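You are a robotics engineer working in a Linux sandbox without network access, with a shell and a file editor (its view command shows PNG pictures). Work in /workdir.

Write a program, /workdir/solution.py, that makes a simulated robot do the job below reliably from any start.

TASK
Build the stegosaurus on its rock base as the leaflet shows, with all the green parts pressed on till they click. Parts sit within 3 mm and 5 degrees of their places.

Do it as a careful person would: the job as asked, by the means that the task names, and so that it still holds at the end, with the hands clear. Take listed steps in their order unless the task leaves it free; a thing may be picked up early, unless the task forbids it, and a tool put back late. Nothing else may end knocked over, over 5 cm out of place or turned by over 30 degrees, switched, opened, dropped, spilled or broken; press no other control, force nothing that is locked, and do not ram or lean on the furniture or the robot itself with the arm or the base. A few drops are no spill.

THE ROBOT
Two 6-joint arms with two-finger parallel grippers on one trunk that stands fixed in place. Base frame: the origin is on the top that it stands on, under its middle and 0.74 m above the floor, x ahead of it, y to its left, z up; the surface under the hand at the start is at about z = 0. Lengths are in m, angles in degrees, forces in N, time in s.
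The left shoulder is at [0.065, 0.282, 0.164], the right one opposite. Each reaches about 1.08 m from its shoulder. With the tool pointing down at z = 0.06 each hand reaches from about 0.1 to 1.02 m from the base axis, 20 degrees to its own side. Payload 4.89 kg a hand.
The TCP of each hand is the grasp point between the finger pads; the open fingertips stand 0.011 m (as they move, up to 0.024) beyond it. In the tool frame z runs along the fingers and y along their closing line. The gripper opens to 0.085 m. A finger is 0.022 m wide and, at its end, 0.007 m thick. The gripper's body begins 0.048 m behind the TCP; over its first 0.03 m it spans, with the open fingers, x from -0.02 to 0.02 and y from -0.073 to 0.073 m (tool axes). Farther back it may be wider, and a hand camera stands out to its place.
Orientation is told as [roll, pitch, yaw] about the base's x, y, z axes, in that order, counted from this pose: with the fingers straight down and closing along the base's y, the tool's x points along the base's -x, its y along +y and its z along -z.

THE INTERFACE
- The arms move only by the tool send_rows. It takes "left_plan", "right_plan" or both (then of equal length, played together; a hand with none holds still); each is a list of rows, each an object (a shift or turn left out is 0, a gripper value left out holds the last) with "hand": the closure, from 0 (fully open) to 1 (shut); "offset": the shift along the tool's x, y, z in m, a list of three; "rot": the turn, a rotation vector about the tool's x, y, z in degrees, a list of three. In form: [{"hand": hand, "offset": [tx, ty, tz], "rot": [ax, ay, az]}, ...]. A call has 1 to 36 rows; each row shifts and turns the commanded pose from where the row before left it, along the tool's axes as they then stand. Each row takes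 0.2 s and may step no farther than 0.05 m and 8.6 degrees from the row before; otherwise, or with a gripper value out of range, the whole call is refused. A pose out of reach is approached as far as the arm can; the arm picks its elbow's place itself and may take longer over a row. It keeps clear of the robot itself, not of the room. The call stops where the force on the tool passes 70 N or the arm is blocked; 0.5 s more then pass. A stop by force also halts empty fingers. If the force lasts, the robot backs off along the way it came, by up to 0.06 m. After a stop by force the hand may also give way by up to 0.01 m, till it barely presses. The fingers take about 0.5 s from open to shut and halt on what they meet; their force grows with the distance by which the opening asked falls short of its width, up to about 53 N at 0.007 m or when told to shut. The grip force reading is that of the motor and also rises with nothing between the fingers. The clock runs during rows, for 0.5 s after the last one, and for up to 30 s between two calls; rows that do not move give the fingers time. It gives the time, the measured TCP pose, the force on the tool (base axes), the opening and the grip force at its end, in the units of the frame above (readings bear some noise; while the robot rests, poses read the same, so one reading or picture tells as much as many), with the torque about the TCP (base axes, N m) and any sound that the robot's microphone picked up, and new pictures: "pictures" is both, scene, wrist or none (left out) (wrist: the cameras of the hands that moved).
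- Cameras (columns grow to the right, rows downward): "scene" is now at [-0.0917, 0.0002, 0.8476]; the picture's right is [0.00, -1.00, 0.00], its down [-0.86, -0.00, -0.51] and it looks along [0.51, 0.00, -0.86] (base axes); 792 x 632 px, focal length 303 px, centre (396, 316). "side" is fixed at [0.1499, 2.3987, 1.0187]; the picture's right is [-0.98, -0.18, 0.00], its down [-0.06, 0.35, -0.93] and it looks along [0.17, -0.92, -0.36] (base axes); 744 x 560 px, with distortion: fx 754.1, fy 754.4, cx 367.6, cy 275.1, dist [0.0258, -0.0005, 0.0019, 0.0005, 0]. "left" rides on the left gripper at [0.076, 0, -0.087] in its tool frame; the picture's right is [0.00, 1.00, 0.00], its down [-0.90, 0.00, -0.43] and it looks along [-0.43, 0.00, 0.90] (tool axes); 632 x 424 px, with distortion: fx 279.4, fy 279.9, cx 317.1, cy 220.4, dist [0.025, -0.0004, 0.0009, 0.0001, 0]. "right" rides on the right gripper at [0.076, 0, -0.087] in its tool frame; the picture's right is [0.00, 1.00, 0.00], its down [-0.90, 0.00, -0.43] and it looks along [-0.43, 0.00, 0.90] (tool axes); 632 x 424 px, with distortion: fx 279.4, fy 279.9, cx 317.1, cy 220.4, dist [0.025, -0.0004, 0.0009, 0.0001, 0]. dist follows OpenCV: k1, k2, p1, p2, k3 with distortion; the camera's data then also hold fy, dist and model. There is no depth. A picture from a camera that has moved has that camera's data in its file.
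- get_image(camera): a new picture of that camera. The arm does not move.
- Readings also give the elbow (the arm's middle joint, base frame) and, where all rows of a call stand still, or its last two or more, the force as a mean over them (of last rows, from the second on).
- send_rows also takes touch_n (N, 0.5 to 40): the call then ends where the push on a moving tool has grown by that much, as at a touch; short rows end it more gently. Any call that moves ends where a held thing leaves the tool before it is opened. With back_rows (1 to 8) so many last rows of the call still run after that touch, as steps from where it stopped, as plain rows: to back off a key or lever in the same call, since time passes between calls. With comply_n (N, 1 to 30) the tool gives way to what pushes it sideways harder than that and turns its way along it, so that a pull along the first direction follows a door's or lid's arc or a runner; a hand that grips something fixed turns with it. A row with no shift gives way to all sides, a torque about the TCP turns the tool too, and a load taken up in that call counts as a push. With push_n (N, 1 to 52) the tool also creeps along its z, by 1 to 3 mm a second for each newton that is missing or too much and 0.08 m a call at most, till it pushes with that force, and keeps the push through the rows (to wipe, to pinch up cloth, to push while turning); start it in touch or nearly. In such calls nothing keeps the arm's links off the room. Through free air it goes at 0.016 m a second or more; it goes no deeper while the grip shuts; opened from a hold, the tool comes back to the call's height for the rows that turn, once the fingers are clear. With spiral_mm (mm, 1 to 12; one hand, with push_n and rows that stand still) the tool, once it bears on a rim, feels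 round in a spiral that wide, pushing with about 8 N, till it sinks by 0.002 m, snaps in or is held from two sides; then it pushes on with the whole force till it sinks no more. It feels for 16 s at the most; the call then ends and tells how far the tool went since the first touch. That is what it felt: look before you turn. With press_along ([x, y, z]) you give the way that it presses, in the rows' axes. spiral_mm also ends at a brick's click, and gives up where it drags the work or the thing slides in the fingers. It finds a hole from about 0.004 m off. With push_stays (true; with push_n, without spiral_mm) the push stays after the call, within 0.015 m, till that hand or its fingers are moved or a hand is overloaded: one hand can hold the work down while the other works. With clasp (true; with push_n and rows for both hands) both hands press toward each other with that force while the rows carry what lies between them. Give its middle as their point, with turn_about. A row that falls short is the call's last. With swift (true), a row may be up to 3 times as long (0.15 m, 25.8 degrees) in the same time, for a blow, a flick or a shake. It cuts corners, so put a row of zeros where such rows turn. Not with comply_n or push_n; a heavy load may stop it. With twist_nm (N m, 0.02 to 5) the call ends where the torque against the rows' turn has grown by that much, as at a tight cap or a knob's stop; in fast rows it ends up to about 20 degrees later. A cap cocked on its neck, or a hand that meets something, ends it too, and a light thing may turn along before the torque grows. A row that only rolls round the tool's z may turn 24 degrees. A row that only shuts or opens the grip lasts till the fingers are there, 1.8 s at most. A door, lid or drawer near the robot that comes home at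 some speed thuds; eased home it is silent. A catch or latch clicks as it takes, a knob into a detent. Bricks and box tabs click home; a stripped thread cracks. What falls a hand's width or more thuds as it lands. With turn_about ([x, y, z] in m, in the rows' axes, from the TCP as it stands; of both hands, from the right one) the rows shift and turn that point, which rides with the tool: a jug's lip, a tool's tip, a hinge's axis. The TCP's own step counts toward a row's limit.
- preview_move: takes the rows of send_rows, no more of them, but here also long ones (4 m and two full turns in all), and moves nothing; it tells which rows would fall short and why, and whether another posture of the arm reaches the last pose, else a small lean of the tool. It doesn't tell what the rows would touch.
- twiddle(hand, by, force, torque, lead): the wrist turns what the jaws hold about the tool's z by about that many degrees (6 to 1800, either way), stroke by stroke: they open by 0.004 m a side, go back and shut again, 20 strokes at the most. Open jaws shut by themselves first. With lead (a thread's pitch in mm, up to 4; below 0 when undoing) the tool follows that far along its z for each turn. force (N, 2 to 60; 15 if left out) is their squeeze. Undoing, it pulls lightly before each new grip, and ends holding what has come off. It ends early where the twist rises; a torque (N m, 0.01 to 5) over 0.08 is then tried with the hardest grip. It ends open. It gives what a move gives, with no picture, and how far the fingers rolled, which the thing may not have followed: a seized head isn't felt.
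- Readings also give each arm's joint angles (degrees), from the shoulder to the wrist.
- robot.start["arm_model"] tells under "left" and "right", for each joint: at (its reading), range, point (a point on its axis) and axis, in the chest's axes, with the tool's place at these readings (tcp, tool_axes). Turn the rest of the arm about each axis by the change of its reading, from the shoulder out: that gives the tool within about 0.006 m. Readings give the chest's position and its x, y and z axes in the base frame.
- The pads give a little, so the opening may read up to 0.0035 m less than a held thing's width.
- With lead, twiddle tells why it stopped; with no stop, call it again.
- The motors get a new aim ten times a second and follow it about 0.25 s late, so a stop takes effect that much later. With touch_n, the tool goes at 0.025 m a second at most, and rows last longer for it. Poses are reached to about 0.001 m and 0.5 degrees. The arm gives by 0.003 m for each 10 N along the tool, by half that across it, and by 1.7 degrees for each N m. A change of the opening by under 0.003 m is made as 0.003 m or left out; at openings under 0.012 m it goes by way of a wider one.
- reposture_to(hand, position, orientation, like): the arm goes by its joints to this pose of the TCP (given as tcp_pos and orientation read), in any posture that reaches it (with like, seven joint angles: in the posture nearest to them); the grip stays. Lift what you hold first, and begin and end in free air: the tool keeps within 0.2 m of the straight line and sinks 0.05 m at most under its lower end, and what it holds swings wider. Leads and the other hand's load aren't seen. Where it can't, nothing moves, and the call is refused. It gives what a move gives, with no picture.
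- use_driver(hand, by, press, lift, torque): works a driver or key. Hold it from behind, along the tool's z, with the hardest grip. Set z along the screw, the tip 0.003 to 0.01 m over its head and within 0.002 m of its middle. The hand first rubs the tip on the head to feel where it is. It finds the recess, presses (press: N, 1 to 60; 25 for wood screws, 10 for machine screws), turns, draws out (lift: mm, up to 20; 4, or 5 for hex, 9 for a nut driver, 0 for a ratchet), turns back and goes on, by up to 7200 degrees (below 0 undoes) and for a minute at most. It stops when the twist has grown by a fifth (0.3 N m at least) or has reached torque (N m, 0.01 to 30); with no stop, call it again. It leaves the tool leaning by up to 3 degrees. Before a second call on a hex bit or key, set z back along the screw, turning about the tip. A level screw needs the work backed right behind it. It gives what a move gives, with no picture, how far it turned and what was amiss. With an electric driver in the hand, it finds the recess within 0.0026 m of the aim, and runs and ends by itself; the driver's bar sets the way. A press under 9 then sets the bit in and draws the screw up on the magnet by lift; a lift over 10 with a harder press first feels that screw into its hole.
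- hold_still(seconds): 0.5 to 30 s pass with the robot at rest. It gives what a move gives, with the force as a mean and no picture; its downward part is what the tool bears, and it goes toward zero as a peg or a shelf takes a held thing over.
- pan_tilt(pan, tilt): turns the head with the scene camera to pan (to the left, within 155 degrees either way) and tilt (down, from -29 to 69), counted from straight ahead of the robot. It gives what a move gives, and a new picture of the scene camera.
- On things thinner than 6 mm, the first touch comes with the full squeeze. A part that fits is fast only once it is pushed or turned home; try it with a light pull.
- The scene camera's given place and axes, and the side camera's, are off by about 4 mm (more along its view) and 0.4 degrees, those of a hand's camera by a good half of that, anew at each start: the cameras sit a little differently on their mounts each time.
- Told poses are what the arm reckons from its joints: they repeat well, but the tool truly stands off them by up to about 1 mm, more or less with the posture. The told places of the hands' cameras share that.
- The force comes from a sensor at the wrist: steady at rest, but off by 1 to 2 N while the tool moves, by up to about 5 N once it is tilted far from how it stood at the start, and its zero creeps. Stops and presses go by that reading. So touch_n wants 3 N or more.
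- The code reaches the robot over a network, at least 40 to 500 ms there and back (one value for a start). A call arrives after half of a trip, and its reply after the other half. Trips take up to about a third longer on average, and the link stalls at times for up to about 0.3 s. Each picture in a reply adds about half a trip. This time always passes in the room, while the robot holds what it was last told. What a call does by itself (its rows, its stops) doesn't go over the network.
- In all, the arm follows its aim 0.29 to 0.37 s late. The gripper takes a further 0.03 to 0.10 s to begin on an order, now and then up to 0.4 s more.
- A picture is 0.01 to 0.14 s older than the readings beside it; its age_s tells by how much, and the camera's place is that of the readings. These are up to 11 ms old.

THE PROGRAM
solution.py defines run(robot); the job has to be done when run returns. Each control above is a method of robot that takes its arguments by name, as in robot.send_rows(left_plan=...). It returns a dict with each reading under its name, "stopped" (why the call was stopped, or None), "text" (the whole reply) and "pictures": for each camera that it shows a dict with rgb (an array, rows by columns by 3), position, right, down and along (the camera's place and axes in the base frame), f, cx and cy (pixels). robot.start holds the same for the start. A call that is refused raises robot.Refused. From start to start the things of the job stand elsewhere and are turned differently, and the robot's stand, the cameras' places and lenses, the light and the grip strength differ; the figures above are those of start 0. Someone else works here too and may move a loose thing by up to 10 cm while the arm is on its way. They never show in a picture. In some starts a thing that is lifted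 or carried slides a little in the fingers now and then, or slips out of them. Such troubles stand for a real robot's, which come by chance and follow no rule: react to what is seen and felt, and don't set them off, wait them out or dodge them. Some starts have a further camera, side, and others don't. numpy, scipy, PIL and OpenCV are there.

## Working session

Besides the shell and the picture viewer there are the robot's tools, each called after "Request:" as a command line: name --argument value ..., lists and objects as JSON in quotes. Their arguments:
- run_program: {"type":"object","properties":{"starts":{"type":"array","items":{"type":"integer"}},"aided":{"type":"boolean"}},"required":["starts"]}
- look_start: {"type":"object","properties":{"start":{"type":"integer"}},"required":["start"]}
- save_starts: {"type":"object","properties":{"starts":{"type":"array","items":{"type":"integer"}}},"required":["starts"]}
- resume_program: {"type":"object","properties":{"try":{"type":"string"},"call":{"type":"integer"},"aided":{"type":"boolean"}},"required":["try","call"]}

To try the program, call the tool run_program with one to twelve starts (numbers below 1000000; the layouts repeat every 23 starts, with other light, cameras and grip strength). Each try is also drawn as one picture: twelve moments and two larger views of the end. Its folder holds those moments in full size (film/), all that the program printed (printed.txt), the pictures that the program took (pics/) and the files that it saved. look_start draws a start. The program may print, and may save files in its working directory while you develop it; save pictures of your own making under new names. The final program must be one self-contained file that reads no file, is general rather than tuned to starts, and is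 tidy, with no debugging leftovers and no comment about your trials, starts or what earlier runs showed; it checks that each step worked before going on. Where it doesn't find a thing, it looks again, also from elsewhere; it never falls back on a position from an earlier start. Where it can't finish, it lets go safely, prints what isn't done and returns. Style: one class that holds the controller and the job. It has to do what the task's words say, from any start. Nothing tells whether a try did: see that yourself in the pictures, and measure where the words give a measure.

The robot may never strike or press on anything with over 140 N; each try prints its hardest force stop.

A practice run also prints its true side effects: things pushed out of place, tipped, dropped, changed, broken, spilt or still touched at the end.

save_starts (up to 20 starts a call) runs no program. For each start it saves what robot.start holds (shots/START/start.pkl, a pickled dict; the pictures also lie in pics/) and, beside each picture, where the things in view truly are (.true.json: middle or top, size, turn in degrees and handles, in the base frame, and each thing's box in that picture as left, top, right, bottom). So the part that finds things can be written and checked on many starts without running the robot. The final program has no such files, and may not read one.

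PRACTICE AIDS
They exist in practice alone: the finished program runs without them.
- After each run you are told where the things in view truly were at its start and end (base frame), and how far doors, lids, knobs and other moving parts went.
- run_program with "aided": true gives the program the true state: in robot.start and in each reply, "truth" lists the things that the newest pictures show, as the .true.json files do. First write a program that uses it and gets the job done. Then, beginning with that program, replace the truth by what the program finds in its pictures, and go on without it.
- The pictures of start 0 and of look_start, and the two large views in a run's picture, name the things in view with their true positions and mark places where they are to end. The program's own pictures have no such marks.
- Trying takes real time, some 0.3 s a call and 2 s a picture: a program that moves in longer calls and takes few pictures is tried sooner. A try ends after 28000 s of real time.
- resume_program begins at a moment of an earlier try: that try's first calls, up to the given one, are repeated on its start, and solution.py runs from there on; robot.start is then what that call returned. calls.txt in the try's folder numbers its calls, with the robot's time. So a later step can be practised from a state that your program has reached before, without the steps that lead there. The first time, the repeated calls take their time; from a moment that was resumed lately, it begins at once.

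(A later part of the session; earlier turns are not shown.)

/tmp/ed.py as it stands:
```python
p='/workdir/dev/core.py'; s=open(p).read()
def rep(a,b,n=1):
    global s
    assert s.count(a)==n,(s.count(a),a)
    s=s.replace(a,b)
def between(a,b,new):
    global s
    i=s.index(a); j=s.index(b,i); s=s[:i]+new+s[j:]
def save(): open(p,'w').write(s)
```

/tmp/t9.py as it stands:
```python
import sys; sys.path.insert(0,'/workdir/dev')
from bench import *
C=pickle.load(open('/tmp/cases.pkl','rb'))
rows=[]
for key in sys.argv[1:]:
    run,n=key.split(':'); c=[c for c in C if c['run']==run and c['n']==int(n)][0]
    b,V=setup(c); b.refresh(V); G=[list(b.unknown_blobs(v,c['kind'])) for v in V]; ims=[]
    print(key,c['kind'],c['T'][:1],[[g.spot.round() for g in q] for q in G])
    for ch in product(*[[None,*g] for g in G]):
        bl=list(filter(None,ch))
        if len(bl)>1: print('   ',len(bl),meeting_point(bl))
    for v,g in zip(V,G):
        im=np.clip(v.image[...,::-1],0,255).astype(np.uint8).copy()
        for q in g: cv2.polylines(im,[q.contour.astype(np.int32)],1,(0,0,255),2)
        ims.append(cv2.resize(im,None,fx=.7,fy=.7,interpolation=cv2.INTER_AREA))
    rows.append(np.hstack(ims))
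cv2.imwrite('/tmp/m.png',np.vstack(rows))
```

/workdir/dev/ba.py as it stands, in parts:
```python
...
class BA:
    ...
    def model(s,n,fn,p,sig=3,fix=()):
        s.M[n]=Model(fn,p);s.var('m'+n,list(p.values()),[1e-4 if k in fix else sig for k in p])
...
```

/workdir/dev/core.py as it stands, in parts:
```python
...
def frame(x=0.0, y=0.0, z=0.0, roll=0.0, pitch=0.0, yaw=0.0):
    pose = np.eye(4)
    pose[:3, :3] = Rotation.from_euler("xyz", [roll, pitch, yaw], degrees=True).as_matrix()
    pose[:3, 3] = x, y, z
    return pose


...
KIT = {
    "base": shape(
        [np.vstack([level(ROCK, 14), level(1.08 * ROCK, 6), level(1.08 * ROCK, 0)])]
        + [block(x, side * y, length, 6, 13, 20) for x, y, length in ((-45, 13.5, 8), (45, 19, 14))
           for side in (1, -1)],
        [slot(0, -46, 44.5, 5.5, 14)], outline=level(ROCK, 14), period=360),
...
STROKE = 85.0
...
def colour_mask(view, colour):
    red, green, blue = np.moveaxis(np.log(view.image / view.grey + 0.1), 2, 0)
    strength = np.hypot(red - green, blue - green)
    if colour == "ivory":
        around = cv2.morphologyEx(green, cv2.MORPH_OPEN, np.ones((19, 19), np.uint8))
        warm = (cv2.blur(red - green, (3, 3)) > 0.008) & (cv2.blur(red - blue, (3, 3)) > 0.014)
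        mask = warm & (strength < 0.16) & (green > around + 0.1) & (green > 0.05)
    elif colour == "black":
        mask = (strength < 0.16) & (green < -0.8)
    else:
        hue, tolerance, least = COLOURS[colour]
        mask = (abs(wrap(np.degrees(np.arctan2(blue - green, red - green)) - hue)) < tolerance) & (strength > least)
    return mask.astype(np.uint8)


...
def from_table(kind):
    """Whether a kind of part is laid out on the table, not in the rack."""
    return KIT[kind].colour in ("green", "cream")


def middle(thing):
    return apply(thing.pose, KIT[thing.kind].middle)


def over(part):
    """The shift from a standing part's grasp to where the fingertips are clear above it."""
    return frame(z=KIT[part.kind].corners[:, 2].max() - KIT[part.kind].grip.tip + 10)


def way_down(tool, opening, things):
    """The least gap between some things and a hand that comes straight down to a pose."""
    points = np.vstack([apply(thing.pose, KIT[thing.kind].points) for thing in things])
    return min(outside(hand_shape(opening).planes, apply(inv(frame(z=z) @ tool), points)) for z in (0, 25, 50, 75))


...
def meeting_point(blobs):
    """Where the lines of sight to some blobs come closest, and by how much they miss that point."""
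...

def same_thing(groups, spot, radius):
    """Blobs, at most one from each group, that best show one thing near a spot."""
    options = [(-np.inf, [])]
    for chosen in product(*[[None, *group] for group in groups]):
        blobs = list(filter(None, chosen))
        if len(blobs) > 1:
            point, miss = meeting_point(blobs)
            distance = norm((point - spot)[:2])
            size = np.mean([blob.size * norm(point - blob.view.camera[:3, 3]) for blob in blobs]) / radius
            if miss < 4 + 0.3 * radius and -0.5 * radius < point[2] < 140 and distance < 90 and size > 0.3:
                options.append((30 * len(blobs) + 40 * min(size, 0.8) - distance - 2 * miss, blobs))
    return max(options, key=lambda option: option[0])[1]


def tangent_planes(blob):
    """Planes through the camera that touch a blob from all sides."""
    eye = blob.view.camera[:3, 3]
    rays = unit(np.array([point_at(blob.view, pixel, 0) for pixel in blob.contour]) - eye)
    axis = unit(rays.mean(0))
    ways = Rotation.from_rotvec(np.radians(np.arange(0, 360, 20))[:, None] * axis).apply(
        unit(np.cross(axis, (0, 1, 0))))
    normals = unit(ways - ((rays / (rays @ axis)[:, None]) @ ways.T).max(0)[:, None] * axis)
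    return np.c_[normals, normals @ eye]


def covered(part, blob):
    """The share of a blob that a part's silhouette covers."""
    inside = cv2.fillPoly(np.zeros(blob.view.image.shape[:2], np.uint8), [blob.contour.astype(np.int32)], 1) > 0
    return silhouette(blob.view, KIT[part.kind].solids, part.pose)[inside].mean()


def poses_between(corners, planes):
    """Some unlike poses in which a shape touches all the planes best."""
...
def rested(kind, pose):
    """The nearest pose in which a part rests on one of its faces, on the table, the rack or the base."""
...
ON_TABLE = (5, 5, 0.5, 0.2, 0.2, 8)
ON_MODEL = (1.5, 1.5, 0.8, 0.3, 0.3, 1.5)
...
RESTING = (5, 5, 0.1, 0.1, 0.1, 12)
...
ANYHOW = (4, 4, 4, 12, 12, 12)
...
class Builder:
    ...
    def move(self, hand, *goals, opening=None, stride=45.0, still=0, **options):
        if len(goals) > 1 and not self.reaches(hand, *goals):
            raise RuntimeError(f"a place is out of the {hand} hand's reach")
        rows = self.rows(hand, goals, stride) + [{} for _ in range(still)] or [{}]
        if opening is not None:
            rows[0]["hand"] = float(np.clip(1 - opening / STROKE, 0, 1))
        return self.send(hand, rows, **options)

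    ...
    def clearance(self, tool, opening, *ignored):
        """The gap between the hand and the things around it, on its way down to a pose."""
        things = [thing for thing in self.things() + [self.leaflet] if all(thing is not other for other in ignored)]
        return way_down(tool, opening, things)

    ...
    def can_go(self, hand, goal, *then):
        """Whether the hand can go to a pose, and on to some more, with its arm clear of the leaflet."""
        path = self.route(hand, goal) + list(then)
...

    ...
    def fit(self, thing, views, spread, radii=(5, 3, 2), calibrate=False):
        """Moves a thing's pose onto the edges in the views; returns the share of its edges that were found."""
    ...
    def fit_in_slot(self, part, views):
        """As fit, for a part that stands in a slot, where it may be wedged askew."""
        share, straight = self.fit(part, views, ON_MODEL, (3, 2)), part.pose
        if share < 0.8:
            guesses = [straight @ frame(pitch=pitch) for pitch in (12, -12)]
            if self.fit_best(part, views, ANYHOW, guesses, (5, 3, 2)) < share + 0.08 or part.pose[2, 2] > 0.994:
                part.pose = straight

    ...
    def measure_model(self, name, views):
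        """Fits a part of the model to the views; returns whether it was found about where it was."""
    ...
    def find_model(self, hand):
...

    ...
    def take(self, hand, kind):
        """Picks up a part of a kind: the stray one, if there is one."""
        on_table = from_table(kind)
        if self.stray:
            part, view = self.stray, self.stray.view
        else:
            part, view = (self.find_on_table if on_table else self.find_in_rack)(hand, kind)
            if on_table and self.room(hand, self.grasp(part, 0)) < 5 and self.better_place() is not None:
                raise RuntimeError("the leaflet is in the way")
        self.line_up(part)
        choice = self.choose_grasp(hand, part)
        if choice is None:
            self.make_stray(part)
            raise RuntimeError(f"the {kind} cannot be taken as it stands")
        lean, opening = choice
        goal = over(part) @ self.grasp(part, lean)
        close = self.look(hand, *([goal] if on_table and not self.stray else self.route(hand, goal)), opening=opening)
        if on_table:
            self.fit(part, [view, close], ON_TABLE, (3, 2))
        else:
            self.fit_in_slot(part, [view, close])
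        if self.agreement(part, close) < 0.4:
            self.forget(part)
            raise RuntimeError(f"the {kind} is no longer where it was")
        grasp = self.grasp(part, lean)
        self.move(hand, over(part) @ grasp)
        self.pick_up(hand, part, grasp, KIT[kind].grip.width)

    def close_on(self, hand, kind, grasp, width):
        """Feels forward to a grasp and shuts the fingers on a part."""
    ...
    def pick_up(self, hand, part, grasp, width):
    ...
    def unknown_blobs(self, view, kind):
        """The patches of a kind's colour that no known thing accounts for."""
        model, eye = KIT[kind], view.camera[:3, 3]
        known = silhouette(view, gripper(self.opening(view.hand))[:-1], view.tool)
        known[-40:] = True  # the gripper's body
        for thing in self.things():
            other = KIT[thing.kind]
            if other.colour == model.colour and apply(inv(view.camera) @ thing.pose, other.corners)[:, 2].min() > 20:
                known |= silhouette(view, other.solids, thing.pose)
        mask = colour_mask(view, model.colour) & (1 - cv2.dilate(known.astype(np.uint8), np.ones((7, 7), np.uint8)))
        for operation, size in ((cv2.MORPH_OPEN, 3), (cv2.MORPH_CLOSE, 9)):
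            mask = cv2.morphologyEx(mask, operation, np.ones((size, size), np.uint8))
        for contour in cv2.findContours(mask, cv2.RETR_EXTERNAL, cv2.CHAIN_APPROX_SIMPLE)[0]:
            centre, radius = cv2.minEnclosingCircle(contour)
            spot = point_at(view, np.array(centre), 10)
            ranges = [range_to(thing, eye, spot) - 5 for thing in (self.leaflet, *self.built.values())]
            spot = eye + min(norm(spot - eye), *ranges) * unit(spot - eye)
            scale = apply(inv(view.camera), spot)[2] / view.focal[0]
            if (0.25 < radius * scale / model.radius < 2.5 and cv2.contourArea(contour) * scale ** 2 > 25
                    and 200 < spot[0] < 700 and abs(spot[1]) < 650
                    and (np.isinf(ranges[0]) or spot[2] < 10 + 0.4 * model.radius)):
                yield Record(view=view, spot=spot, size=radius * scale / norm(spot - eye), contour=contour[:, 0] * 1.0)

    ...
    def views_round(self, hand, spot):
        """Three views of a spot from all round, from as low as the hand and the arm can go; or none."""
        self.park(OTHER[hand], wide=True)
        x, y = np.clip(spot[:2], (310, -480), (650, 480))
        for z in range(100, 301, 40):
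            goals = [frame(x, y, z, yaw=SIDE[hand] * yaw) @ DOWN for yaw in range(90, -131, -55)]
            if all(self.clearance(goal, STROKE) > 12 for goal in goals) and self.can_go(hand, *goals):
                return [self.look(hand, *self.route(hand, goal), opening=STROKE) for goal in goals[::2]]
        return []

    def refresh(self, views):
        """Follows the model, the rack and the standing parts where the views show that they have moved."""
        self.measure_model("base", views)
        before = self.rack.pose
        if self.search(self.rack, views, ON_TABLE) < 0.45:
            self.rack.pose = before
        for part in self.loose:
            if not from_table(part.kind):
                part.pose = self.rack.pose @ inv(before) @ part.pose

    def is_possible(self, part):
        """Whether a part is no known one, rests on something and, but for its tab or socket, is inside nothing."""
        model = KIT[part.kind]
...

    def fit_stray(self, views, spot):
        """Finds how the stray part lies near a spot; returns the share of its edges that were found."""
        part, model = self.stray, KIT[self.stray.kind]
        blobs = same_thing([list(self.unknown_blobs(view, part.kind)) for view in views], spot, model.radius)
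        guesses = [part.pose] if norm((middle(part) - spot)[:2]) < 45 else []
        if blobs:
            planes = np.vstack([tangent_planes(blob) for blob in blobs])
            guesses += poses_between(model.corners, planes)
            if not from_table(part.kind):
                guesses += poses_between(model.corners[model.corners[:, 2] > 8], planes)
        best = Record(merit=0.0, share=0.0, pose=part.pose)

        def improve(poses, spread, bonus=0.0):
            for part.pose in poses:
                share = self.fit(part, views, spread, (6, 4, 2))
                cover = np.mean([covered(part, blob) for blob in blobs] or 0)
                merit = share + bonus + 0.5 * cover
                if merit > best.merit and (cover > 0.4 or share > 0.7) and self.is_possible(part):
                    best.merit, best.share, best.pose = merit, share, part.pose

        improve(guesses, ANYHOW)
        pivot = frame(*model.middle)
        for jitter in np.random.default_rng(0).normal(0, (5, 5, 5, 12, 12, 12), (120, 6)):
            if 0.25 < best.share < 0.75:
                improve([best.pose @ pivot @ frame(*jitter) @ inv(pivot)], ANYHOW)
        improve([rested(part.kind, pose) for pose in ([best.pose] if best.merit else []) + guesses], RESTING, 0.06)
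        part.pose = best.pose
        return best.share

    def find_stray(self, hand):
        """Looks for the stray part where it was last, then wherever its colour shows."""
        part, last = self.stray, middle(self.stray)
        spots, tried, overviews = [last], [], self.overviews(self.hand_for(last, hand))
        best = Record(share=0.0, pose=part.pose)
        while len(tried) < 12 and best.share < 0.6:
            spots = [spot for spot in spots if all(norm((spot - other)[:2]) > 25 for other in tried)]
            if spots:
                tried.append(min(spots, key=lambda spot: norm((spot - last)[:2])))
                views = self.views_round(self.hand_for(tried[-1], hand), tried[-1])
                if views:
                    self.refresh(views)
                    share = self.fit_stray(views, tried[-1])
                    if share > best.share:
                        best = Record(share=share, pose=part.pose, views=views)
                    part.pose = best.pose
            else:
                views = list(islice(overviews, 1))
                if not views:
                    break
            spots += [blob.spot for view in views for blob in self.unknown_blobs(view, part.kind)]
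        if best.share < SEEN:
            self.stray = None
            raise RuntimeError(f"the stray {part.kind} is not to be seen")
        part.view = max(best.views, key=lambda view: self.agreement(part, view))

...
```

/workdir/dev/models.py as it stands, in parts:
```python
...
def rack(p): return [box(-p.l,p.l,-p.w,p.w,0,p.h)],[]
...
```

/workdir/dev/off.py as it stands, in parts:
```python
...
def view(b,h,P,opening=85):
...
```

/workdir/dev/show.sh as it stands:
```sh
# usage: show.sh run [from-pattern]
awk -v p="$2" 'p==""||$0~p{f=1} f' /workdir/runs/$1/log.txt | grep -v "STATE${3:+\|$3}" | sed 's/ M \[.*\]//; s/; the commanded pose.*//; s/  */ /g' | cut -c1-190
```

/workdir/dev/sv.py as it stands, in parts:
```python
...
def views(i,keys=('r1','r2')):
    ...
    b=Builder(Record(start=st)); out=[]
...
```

View /tmp/m.png

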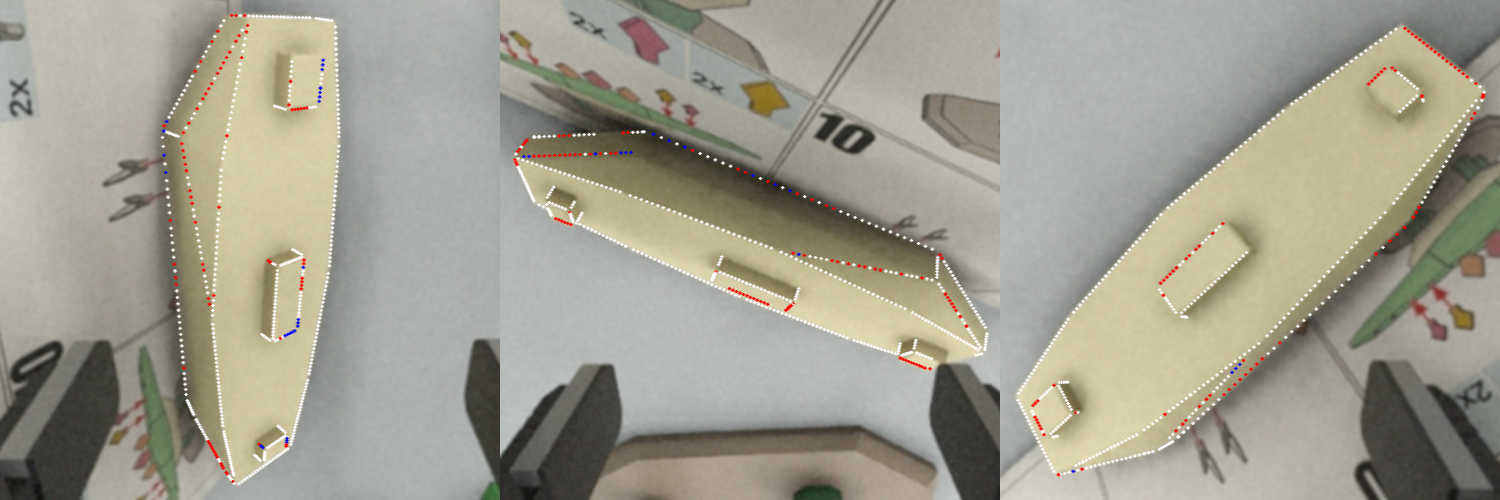

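```bash
cd /workdir && cat > /tmp/e2.py <<'E'
exec(open('/tmp/ed.py').read())
rep('''share = self.fit(part, views, spread, (6, 4, 2))
''','''share = self.fit(part, views, spread, (6, 4, 2) if model.radius < 40 else (12, 8, 4, 2))
''')
rep('''        for jitter in np.random.default_rng(0).normal(0, (5, 5, 5, 12, 12, 12), (120, 6)):
''','''        for jitter in np.random.default_rng(0).normal(0, 3 * [5] + 3 * [280 / model.radius], (120, 6)):
''')
save()
E
python3 /tmp/e2.py; time python3 dev/bench.py b "belly|back|neck|tail|head" | grep -v "033_start30.*thick\|035_start41 3\|was none"
```

```text
MISS 035_start21 381 belly share 0.48 err 0.6 near 10 tilt 44 spot [297. -81. 10.] fit [287. -90. 18. -45. 1. -96.] 18s
MISS 035_start21 424 belly share 0.45 err 0.9 near 19 tilt 44 spot [ 304. -109. 10.] fit [287. -90. 18. -43. 1. -95.] 18s
Counter({'ok': 52, 'none': 19, 'MISS': 2}) time 191
was MISS 0.00 now ok 035_start21 402 belly share 0.76 err 0.7 near 40 tilt 44 spot [315. -55. 10.] fit [287. -90. 18. 44. -2. 86.] 4s
was MISS 0.00 now ok 035_start43 368 belly share 0.84 err 0.9 near 41 tilt 0 spot [ 509. -239. 10.] fit [ 527. -276. 0. -0. 0. 102.] 4s
real	1m36.751s
user	3m10.200s
sys	0m1.413s
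```

```bash
cd /workdir && cat > /tmp/e2.py <<'E'
exec(open('/tmp/ed.py').read())
between('''        improve(guesses, ANYHOW)
''','''        part.pose = best.pose
        return best.share''','''        improve(guesses, ANYHOW)
        improve([rested(part.kind, pose) for pose in guesses], RESTING, 0.06)
        flips = [(0, 0, 0, 0, 0, 180), (0, 0, 0, 180, 0, 0), (0, 0, 0, 0, 180, 0)]
        jitters = np.random.default_rng(0).normal(0, 3 * [5] + 3 * [280 / model.radius], (2, 60, 6))
        for change in chain(flips, jitters[0], flips, jitters[1], flips):
            if 0.25 < best.share < 0.75:
                improve([best.pose @ frame(*model.middle) @ frame(*change) @ frame(*-model.middle)], ANYHOW)
        if best.share:
            improve([rested(part.kind, best.pose)], RESTING, 0.06)
''')
save()
E
python3 /tmp/e2.py; time python3 dev/bench.py b | grep -v "033_start30.*thick\|035_start41 3\|was none"
```

```text
FALSE 033_start30 68 plaque share 0.70 err 7.8 near 65 tilt 0 spot [575. 164. 83.] fit [597. 228. -1. 13. 0. -67.] 4s
FALSE 033_start30 129 plaque share 0.57 err 5.0 near 7 tilt 22 spot [587. 216. 10.] fit [586. 219. 10. -7. -8. -70.] 4s
FALSE 033_start41 1026 orange plate share 0.87 err 1742.0 near 1472 tilt 90 spot [452. -37. 184.] fit [431. -87. 99. 0. 1. -68.] 1s
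MISS 033_start43 167 plaque share 0.00 err 106.3 near 42 tilt 90 spot [540. 142. 10.] fit [ 495. 152. 96. -179. -76. -43.] 2s
MISS 035_start19 1240 spike share 0.00 err 8.1 near 21 tilt 0 spot [470. 382. 10.] fit [561. 404. 14. 56. 89. 95.] 0s
MISS 035_start19 1254 spike share 0.00 err 8.1 near 9 tilt 0 spot [494. 371. 10.] fit [561. 404. 14. 56. 89. 95.] 0s
FALSE 035_start30 80 plaque share 0.64 err 4.0 near 28 tilt 90 spot [560. 119. 10.] fit [ 571. 144. 2. -90. -0. -139.] 4s
MISS 035_start41 162 thick leg share 0.24 err 4.7 near 40 tilt 0 spot [514. -17. 34.] fit [476. 10. 56. -9. 12. -76.] 2s
MISS 035_start41 169 thick leg share 0.25 err 4.6 near 35 tilt 0 spot [462. -24. 18.] fit [478. 20. 59. -1. 38. -77.] 7s
MISS 035_start41 183 thick leg share 0.21 err 6.0 near 26 tilt 0 spot [480. 6. 62.] fit [474. -16. 53. -36. -40. 30.] 2s
Counter({'ok': 233, 'none': 133, 'MISS': 19, 'FALSE': 4}) time 647
was FALSE 0.58 now ok 033_start43 153 plaque share 0.78 err 0.9 near 8 tilt 90 spot [539. 108. 10.] fit [533. 88. 2. 90. 0. 162.] 4s
was MISS 0.45 now ok 035_start19 1233 spike share 0.53 err 1.4 near 8 tilt 115 spot [575. 415. 14.] fit [555. 409. 18. 154. -72. 27.] 4s
was MISS 0.22 now ok 035_start19 1247 spike share 0.52 err 1.2 near 30 tilt 0 spot [521. 380. 10.] fit [556. 409. 18. 147. -67. 33.] 4s
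was ok 0.93 now MISS 035_start19 1254 spike share 0.00 err 8.1 near 9 tilt 0 spot [494. 371. 10.] fit [561. 404. 14. 56. 89. 95.] 0s
was MISS 0.31 now ok 035_start21 381 belly share 0.77 err 0.5 near 10 tilt 44 spot [297. -81. 10.] fit [287. -90. 18. 44. -2. 86.] 4s
was MISS 0.00 now ok 035_start21 402 belly share 0.76 err 0.7 near 40 tilt 44 spot [315. -55. 10.] fit [287. -90. 18. 44. -2. 86.] 12s
was MISS 0.00 now ok 035_start21 424 belly share 0.77 err 0.5 near 19 tilt 44 spot [ 304. -109. 10.] fit [287. -90. 18. 44. -2. 86.] 4s
was MISS 0.13 now ok 035_start41 190 thick leg share 0.60 err 0.9 near 28 tilt 0 spot [435. 8. 18.] fit [458. -9. 14. 0. 0. 114.] 8s
was MISS 0.00 now ok 035_start43 368 belly share 0.84 err 0.9 near 41 tilt 0 spot [ 509. -239. 10.] fit [ 527. -276. 0. -0. 0. 102.] 4s
was MISS 0.00 now ok 035_start43 741 red plate share 0.91 err 0.8 near 42 tilt 1 spot [439. 180. 95.] fit [469. 150. -0. -0. -0. 91.] 2s
was FALSE 0.52 now ok 035_start43 1593 spike share 0.75 err 0.9 near 88 tilt 90 spot [654. 187. 10.] fit [ 599. 276. 15. -95. -88. -172.] 4s
real	5m26.525s
user	10m42.773s
sys	0m4.567s
```

```bash
cd /workdir && python3 /tmp/t9.py 035_start19:1240 035_start19:1254 035_start41:162 035_start30:80 | grep -v "^  " | cut -c1-220
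```

```text
035_start19:1240 spike [(array([491., 380.,  24.]), 0)] [[array([571., 408.,  10.]), array([485., 386.,  10.])], [array([576., 411.,  10.]), array([520., 381.,  10.])], [array([473., 363.,  10.]), array([576., 410.,  10.
035_start19:1254 spike [(array([491., 380.,  24.]), 0)] [[array([578., 403.,  10.]), array([483., 387.,  10.])], [array([572., 407.,  10.]), array([516., 382.,  10.])], [array([467., 366.,  10.]), array([576., 409.,  10.
035_start41:162 thick leg [(array([481.,   5.,  72.]), 0)] [[array([462., -24.,  18.])], [array([502.,  35.,  18.])], [array([436.,  49.,  17.])]]
035_start30:80 plaque [(array([582., 137.,   3.]), 90)] [[array([594., 227.,  10.]), array([577., 177.,  10.])], [array([570., 134.,  10.]), array([595., 228.,  10.])], [array([579., 140.,  10.]), array([591., 236.,  10.
```

View /tmp/m.png

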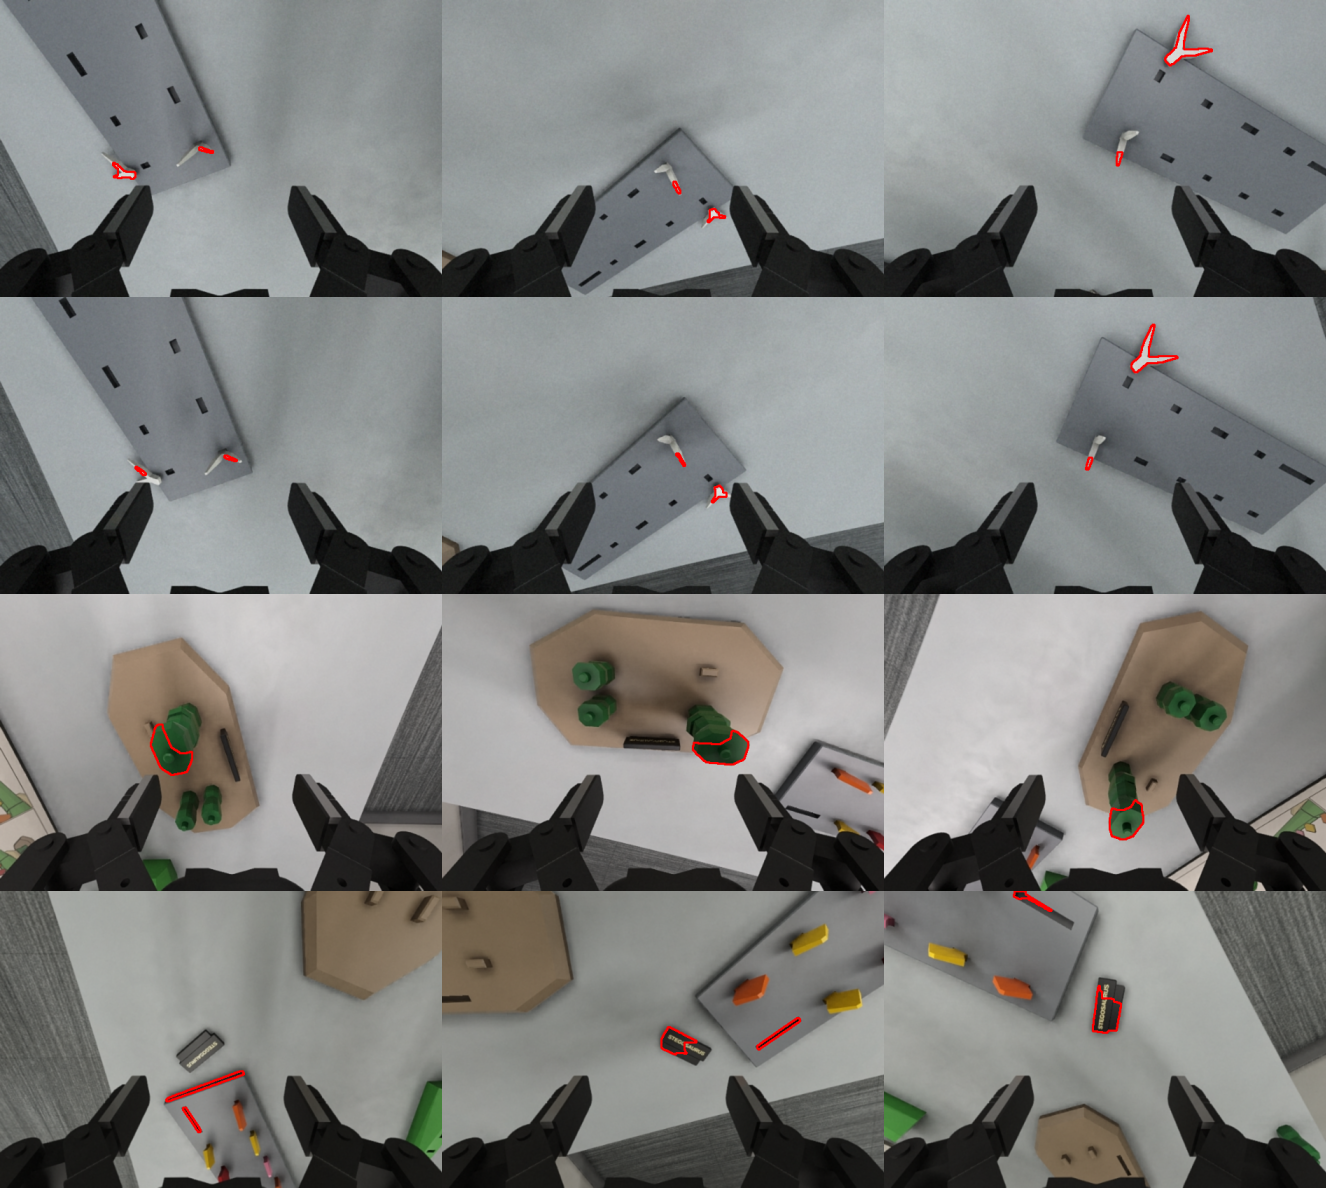

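```bash
cd /workdir && cat > /tmp/e2.py <<'E'
exec(open('/tmp/ed.py').read())
rep('''(green < -0.8)''','''(green < -0.62)''')
rep('''            if not from_table(part.kind):
                guesses += poses_between(model.corners[model.corners[:, 2] > 8], planes)
''','''            if not from_table(part.kind):
                guesses += poses_between(model.corners[model.corners[:, 2] > 8], planes)
            guesses += [frame(*meeting_point(blobs)[0], yaw=yaw) @ frame(*-model.middle - (0, 0, 8))
                        for yaw in range(0, model.period, 30)]
''')
rep('''if 0.25 < best.share < 0.75:''','''if 0.2 < best.share < 0.75:''')
rep('''and size > 0.3:''','''and size > 0.2:''')
save()
E
python3 /tmp/e2.py; time python3 dev/bench.py b "plaque|spike|leg" | grep -v "033_start30.*thick\|035_start41 3\|was none"
```

```text
FALSE 033_start30 129 plaque share 0.58 err 6.4 near 7 tilt 22 spot [587. 216. 10.] fit [583. 218. 11. -15. -8. -70.] 4s
MISS 033_start43 160 plaque share 0.29 err 65.6 near 33 tilt 90 spot [566. 117. 10.] fit [ 577. 118. 56. -178. 83. -43.] 4s
MISS 033_start43 167 plaque share 0.00 err 106.3 near 42 tilt 90 spot [540. 142. 10.] fit [ 495. 152. 96. -179. -76. -43.] 2s
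MISS 035_start30 80 plaque share 0.00 err 150.3 near 28 tilt 90 spot [560. 119. 10.] fit [526. 23. 71. -0. -0. 84.] 2s
Counter({'ok': 105, 'none': 93, 'MISS': 16, 'FALSE': 1}) time 453
was FALSE 0.58 now ok 033_start43 153 plaque share 0.79 err 0.9 near 8 tilt 90 spot [539. 108. 10.] fit [533. 88. 2. -90. -0. -18.] 2s
was ok 0.81 now MISS 033_start43 160 plaque share 0.29 err 65.6 near 33 tilt 90 spot [566. 117. 10.] fit [ 577. 118. 56. -178. 83. -43.] 4s
was MISS 0.45 now ok 035_start19 1233 spike share 0.53 err 1.4 near 8 tilt 115 spot [575. 415. 14.] fit [555. 409. 18. 154. -72. 27.] 5s
was MISS 0.31 now ok 035_start19 1240 spike share 0.79 err 0.6 near 21 tilt 0 spot [470. 382. 10.] fit [491. 380. 5. -0. 0. -67.] 2s
was MISS 0.22 now ok 035_start19 1247 spike share 0.52 err 1.2 near 30 tilt 0 spot [521. 380. 10.] fit [556. 409. 18. 147. -67. 33.] 5s
was MISS 0.06 now ok 035_start41 162 thick leg share 0.65 err 0.2 near 40 tilt 0 spot [514. -17. 34.] fit [481. 6. 50. 0. -0. 103.] 9s
was MISS 0.06 now ok 035_start41 169 thick leg share 0.75 err 0.6 near 35 tilt 0 spot [462. -24. 18.] fit [482. 5. 50. 0. -0. -77.] 3s
was MISS 0.07 now ok 035_start41 183 thick leg share 0.61 err 0.7 near 26 tilt 0 spot [480. 6. 62.] fit [458. -8. 14. 0. -0. 114.] 9s
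was MISS 0.13 now ok 035_start41 190 thick leg share 0.60 err 0.9 near 28 tilt 0 spot [435. 8. 18.] fit [458. -9. 14. 0. 0. 114.] 10s
was FALSE 0.52 now ok 035_start43 1593 spike share 0.75 err 0.9 near 88 tilt 90 spot [654. 187. 10.] fit [ 599. 276. 15. -95. -88. -172.] 5s
real	3m49.011s
user	7m28.935s
sys	0m3.685s
```

```bash
cd /workdir && python3 /tmp/t9.py 033_start43:160 033_start43:167 035_start30:80 033_start30:129 | grep -v "^  " | cut -c1-260
```

```text
033_start43:160 plaque [(array([537., 100.,   3.]), 90)] [[array([648., 133.,  10.]), array([583., 121.,  10.]), array([597.,  92.,  10.]), array([538.,  98.,  10.])], [array([688., -36.,  10.]), array([647., 138.,  10.]), array([627., 230.,  10.]), array([585
033_start43:167 plaque [(array([537., 100.,   3.]), 90)] [[array([647., 137.,  10.]), array([585., 122.,  10.]), array([566., 116.,  10.]), array([529., 100.,  10.])], [array([648., 138.,  10.]), array([558., 270.,  10.])], [array([541., 109.,  10.]), array([6
035_start30:80 plaque [(array([582., 137.,   3.]), 90)] [[array([594., 227.,  10.]), array([576., 179.,  10.])], [array([687., -22.,  10.]), array([575., 140.,  10.]), array([594., 228.,  10.]), array([537., 199.,  10.]), array([515., 202.,  10.])], [array([58
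033_start30:129 plaque [(array([591., 222.,  23.]), 22)] [[array([549., 314.,  10.]), array([583., 233.,  10.]), array([536., 197.,  10.]), array([549., 199.,  10.]), array([578., 180.,  10.])], [array([594., 219.,  10.]), array([573., 266.,  10.]), array([554
```

View /tmp/m.png

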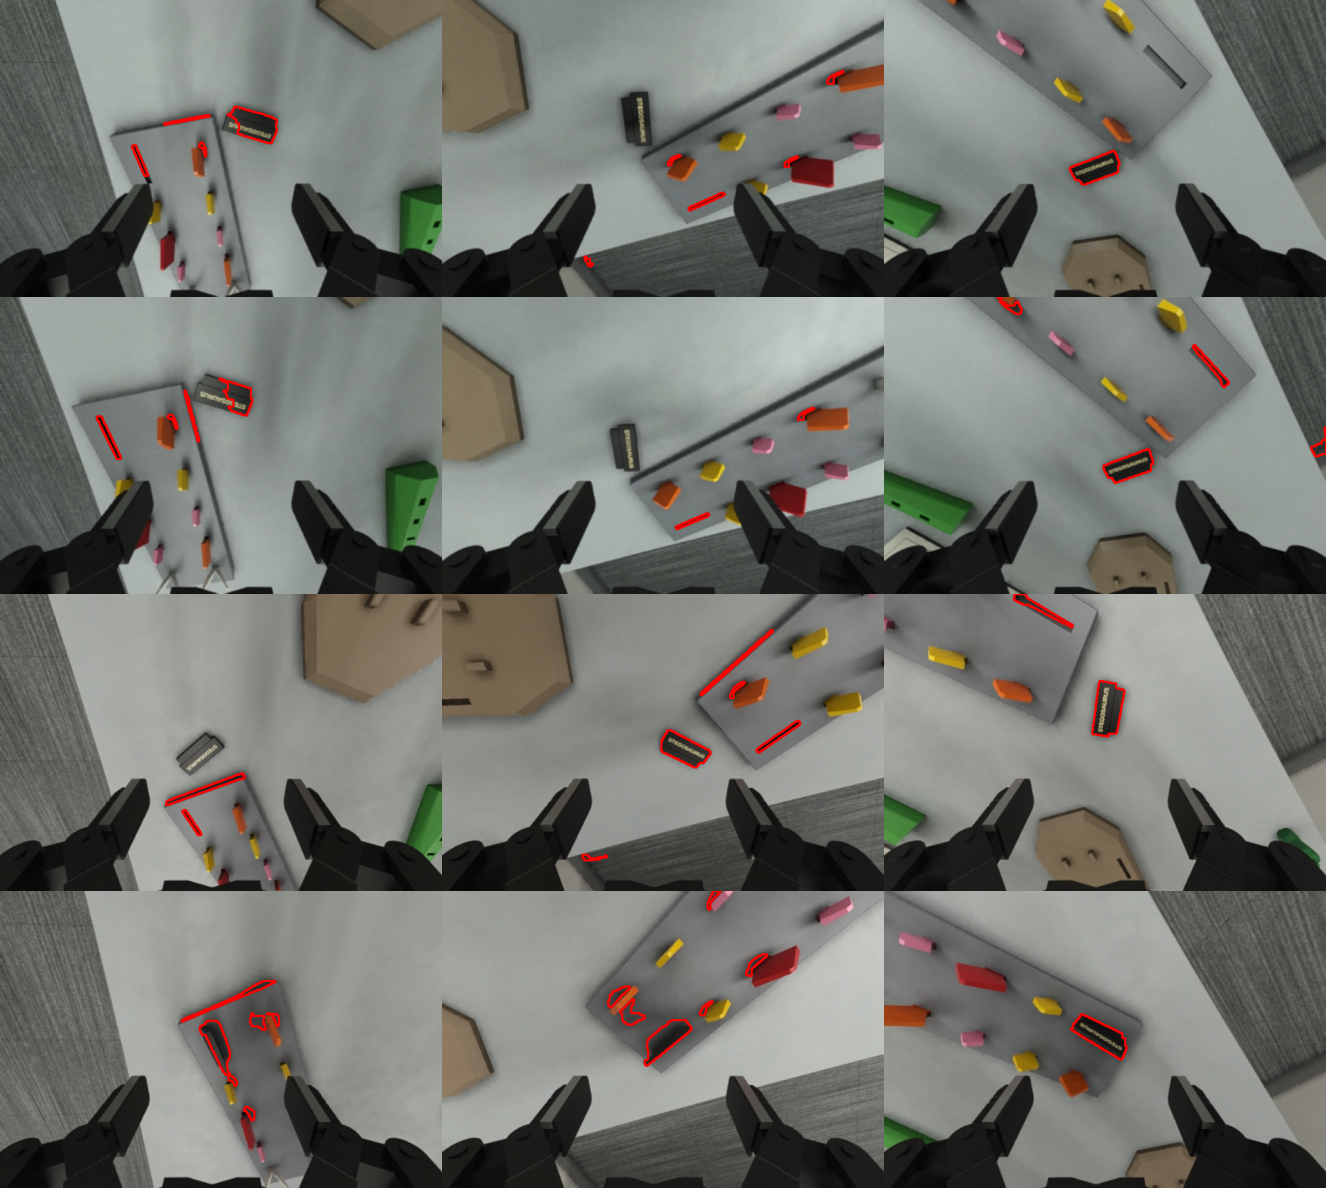

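```bash
cd /workdir && cat > /tmp/e3.py <<'E'
exec(open('/tmp/ed.py').read())
between('def same_thing(','def tangent_planes','''def groupings(per_view, spot, radius):
    """Sets of blobs, at most one from each view, that may show one thing near a spot; the likeliest first."""
    options = []
    for chosen in product(*[[None, *blobs] for blobs in per_view]):
        blobs = list(filter(None, chosen))
        if len(blobs) > 1:
            point, miss = meeting_point(blobs)
            distance = norm((point - spot)[:2])
            size = np.mean([blob.size * norm(point - blob.view.camera[:3, 3]) for blob in blobs]) / radius
            if miss < 4 + 0.3 * radius and -0.5 * radius < point[2] < 140 and distance < 90 and size > 0.2:
                options.append((distance + 4 * miss - 30 * len(blobs) - 40 * min(size, 0.8), blobs))
    return [blobs for _, blobs in sorted(options, key=lambda option: option[0])]


''')
between('    def fit_stray(self','    def find_stray','''    def fit_to_blobs(self, views, blobs, guesses):
        """(share of edges found, pose) for the way of lying of the stray part that suits some blobs best."""
        part, model = self.stray, KIT[self.stray.kind]
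        if blobs:
            planes = np.vstack([tangent_planes(blob) for blob in blobs])
            guesses = guesses + poses_between(model.corners, planes)
            if not from_table(part.kind):
                guesses += poses_between(model.corners[model.corners[:, 2] > 8], planes)
            guesses += [frame(*meeting_point(blobs)[0], yaw=yaw) @ frame(*-model.middle - (0, 0, 8))
                        for yaw in range(0, model.period, 30)]
        best = Record(merit=0.0, share=0.0, pose=part.pose)

        def improve(poses, spread, bonus=0.0):
            for part.pose in poses:
                share = self.fit(part, views, spread, (6, 4, 2) if model.radius < 40 else (12, 8, 4, 2))
                cover = np.mean([covered(part, blob) for blob in blobs] or 0)
                merit = share + bonus + 0.5 * cover
                if merit > best.merit and (cover > 0.4 or share > 0.7) and self.is_possible(part):
                    best.merit, best.share, best.pose = merit, share, part.pose

        improve(guesses, ANYHOW)
        improve([rested(part.kind, pose) for pose in guesses], RESTING, 0.06)
        flips = [(0, 0, 0, 0, 0, 180), (0, 0, 0, 180, 0, 0), (0, 0, 0, 0, 180, 0)]
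        jitters = np.random.default_rng(0).normal(0, 3 * [5] + 3 * [280 / model.radius], (2, 60, 6))
        for change in chain(flips, jitters[0], flips, jitters[1], flips):
            if 0.2 < best.share < 0.75:
                improve([best.pose @ frame(*model.middle) @ frame(*change) @ frame(*-model.middle)], ANYHOW)
        if best.share:
            improve([rested(part.kind, best.pose)], RESTING, 0.06)
        return best.share, best.pose

    def fit_stray(self, views, spot):
        """Finds how the stray part lies near a spot; returns the share of its edges that were found."""
        part = self.stray
        guesses = [part.pose] if norm((middle(part) - spot)[:2]) < 45 else []
        per_view = [list(self.unknown_blobs(view, part.kind)) for view in views]
        results = [(0.0, part.pose)]
        for blobs in groupings(per_view, spot, KIT[part.kind].radius)[:4] or [[]]:
            if results[-1][0] < 0.68:
                results.append(self.fit_to_blobs(views, blobs, guesses))
        share, part.pose = max(results, key=lambda result: result[0])
        return share

''')
rep('''                yield Record(view=view, spot=spot, size=radius * scale / norm(spot - eye), contour=contour[:, 0] * 1.0)''',
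'''                size = radius * scale / norm(spot - eye)
                yield Record(view=view, spot=spot, size=size, contour=contour[:, 0].astype(float))''')
# looks stay higher over the model, where the stray part may lie on top
rep('''            if all(self.clearance(goal, STROKE) > 12 for goal in goals) and self.can_go(hand, *goals):
''','''            # The stray part may lie on top of the model.
            if all(self.clearance(goal, STROKE) > 12 and way_down(frame(z=-35) @ goal, STROKE, self.built.values()) > 0
                   for goal in goals) and self.can_go(hand, *goals):
''')
rep('''        self.measure_model("base", views)
        before = self.rack.pose
''','''        near = norm((self.built["base"].pose - views[0].tool)[:2, 3]) < 140
        if not self.measure_model("base", views) and near:
            self.find_model(views[0].hand)
        before = self.rack.pose
''')
# no failing grasp twice
rep('''        if on_table:
            self.fit(part, [view, close], ON_TABLE, (3, 2))
        else:
            self.fit_in_slot(part, [view, close])
''','''        if on_table:
            self.fit(part, [view, close], ON_TABLE, (3, 2))
        elif self.stray:
            self.fit(part, [view, close], ON_MODEL, (3, 2))
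        else:
            self.fit_in_slot(part, [view, close])
''')
rep('''        self.move(hand, over(part) @ grasp)
        self.pick_up(''','''        self.move(hand, over(part) @ grasp)
        if self.stray:
            self.failed.append(middle(part))
        self.pick_up(''')
rep('''< share + 0.08 or part.pose''','''< share + 0.1 or part.pose''')
save()
E
grep -n "self.tried" dev/core.py; sh dev/show.sh 035_start37 "===== yellow" "agree\|stock\|best\|  fit\|push" | head -40
```

```text
669:        self.tried = []
1408:        return all(norm((tool - other)[:3, 2:] @ (30, 1)) > distance for other in self.tried)
1425:        self.tried = []
1484:        self.tried = []
1491:            self.tried.append(goal)
1519:            self.tried.append(tool)
1796:        self.tried = []
[776 1427] ===== yellow neck plate
[779 1431] grasp (0, 19) gap 7.7
[784 1440] closed left w 5 open 5.3 off [-0.13 0.16 0.2 0.1 0.4 -0.05]
[787 1445] TEXT left heard: thud
[787 1445] DROP yellow plate [538.18 -81.55 181.41]
yellow neck plate, attempt 1: forced drop
[796 1460] STANDUP
[803 1474] STRAY yellow plate [538.18 -81.55 181.41] 0.19 [539.82 -80.59 13.99 -0. 0. 89.95] left mid [539.82 -80.59 31.19]
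[810 1490] STRAY yellow plate [563.52 90.4 10. ] 0.89 [562.2 84.72 0.03 0.04 -0. 86.08] left mid [562.22 84.72 17.23]
[811 1490] grasp (0, 14) gap 2.8
[812 1490] grasp (0, 14) gap 2.8
[816 1500] TEXT left stopped in row 4 (left hand): the force on the tool changed by as much as was asked
[817 1501] closed left w 5 open 13.7 off [ 0.06 -0.13 -30.31 -0.6 0.3 -0.39]
yellow neck plate, attempt 2: the fingers did not get hold of the yellow plate
[823 1509] STANDUP
[830 1522] STRAY yellow plate [562.12 84.73 17.1 ] 0.85 [562.46 84.76 -0.05 0.04 0. 85.63] left mid [562.47 84.77 17.15]
[831 1522] grasp (0, 14) gap 2.8
[832 1522] grasp (0, 14) gap 2.8
[836 1532] TEXT left stopped in row 4 (left hand): the force on the tool changed by as much as was asked
[837 1533] closed left w 5 open 13.9 off [ 0.2 -0.06 -30.94 -0.2 0. -0.04]
yellow neck plate, attempt 3: the fingers did not get hold of the yellow plate
[843 1540] STANDUP
[850 1554] STRAY yellow plate [562.35 84.6 17.87] 0.85 [562.34 84.64 -0.02 0.04 0.01 85.87] left mid [562.36 84.64 17.18]
[851 1554] grasp (0, 14) gap 2.8
[852 1554] grasp (0, 14) gap 2.8
[856 1563] TEXT left stopped in row 3 (left hand): the force on the tool changed by as much as was asked
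[857 1564] closed left w 5 open 13.9 off [ 1.09 -0.15 -30.12 0. 0.1 -0.12]
yellow neck plate, attempt 4: the fingers did not get hold of the yellow plate
[863 1572] STANDUP
[870 1584] STRAY yellow plate [562.39 84.61 17.1 ] 0.86 [562.35 84.58 -0.02 -0.04 -0.01 -94.24] left mid [562.36 84.58 17.18]
[871 1584] grasp (0, 14) gap 2.8
[872 1584] grasp (0, 14) gap 2.8
[876 1594] TEXT left stopped in row 4 (left hand): the force on the tool changed by as much as was asked
[877 1596] closed left w 5 open 13.9 off [ -0.03 -1.18 -30.36 -0.3 -0.4 -0.09]
yellow neck plate, attempt 5: the fingers did not get hold of the yellow plate
[883 1603] STANDUP
[890 1616] STRAY yellow plate [562.29 84.46 17.15] 0.88 [562.58 84.63 -0.01 0.04 0.01 85.89] left mid [562.59 84.63 17.19]
[891 1616] grasp (0, 14) gap 2.9
[892 1616] grasp (0, 14) gap 2.9
[896 1626] TEXT left stopped in row 4 (left hand): the force on the tool changed by as much as was asked
```

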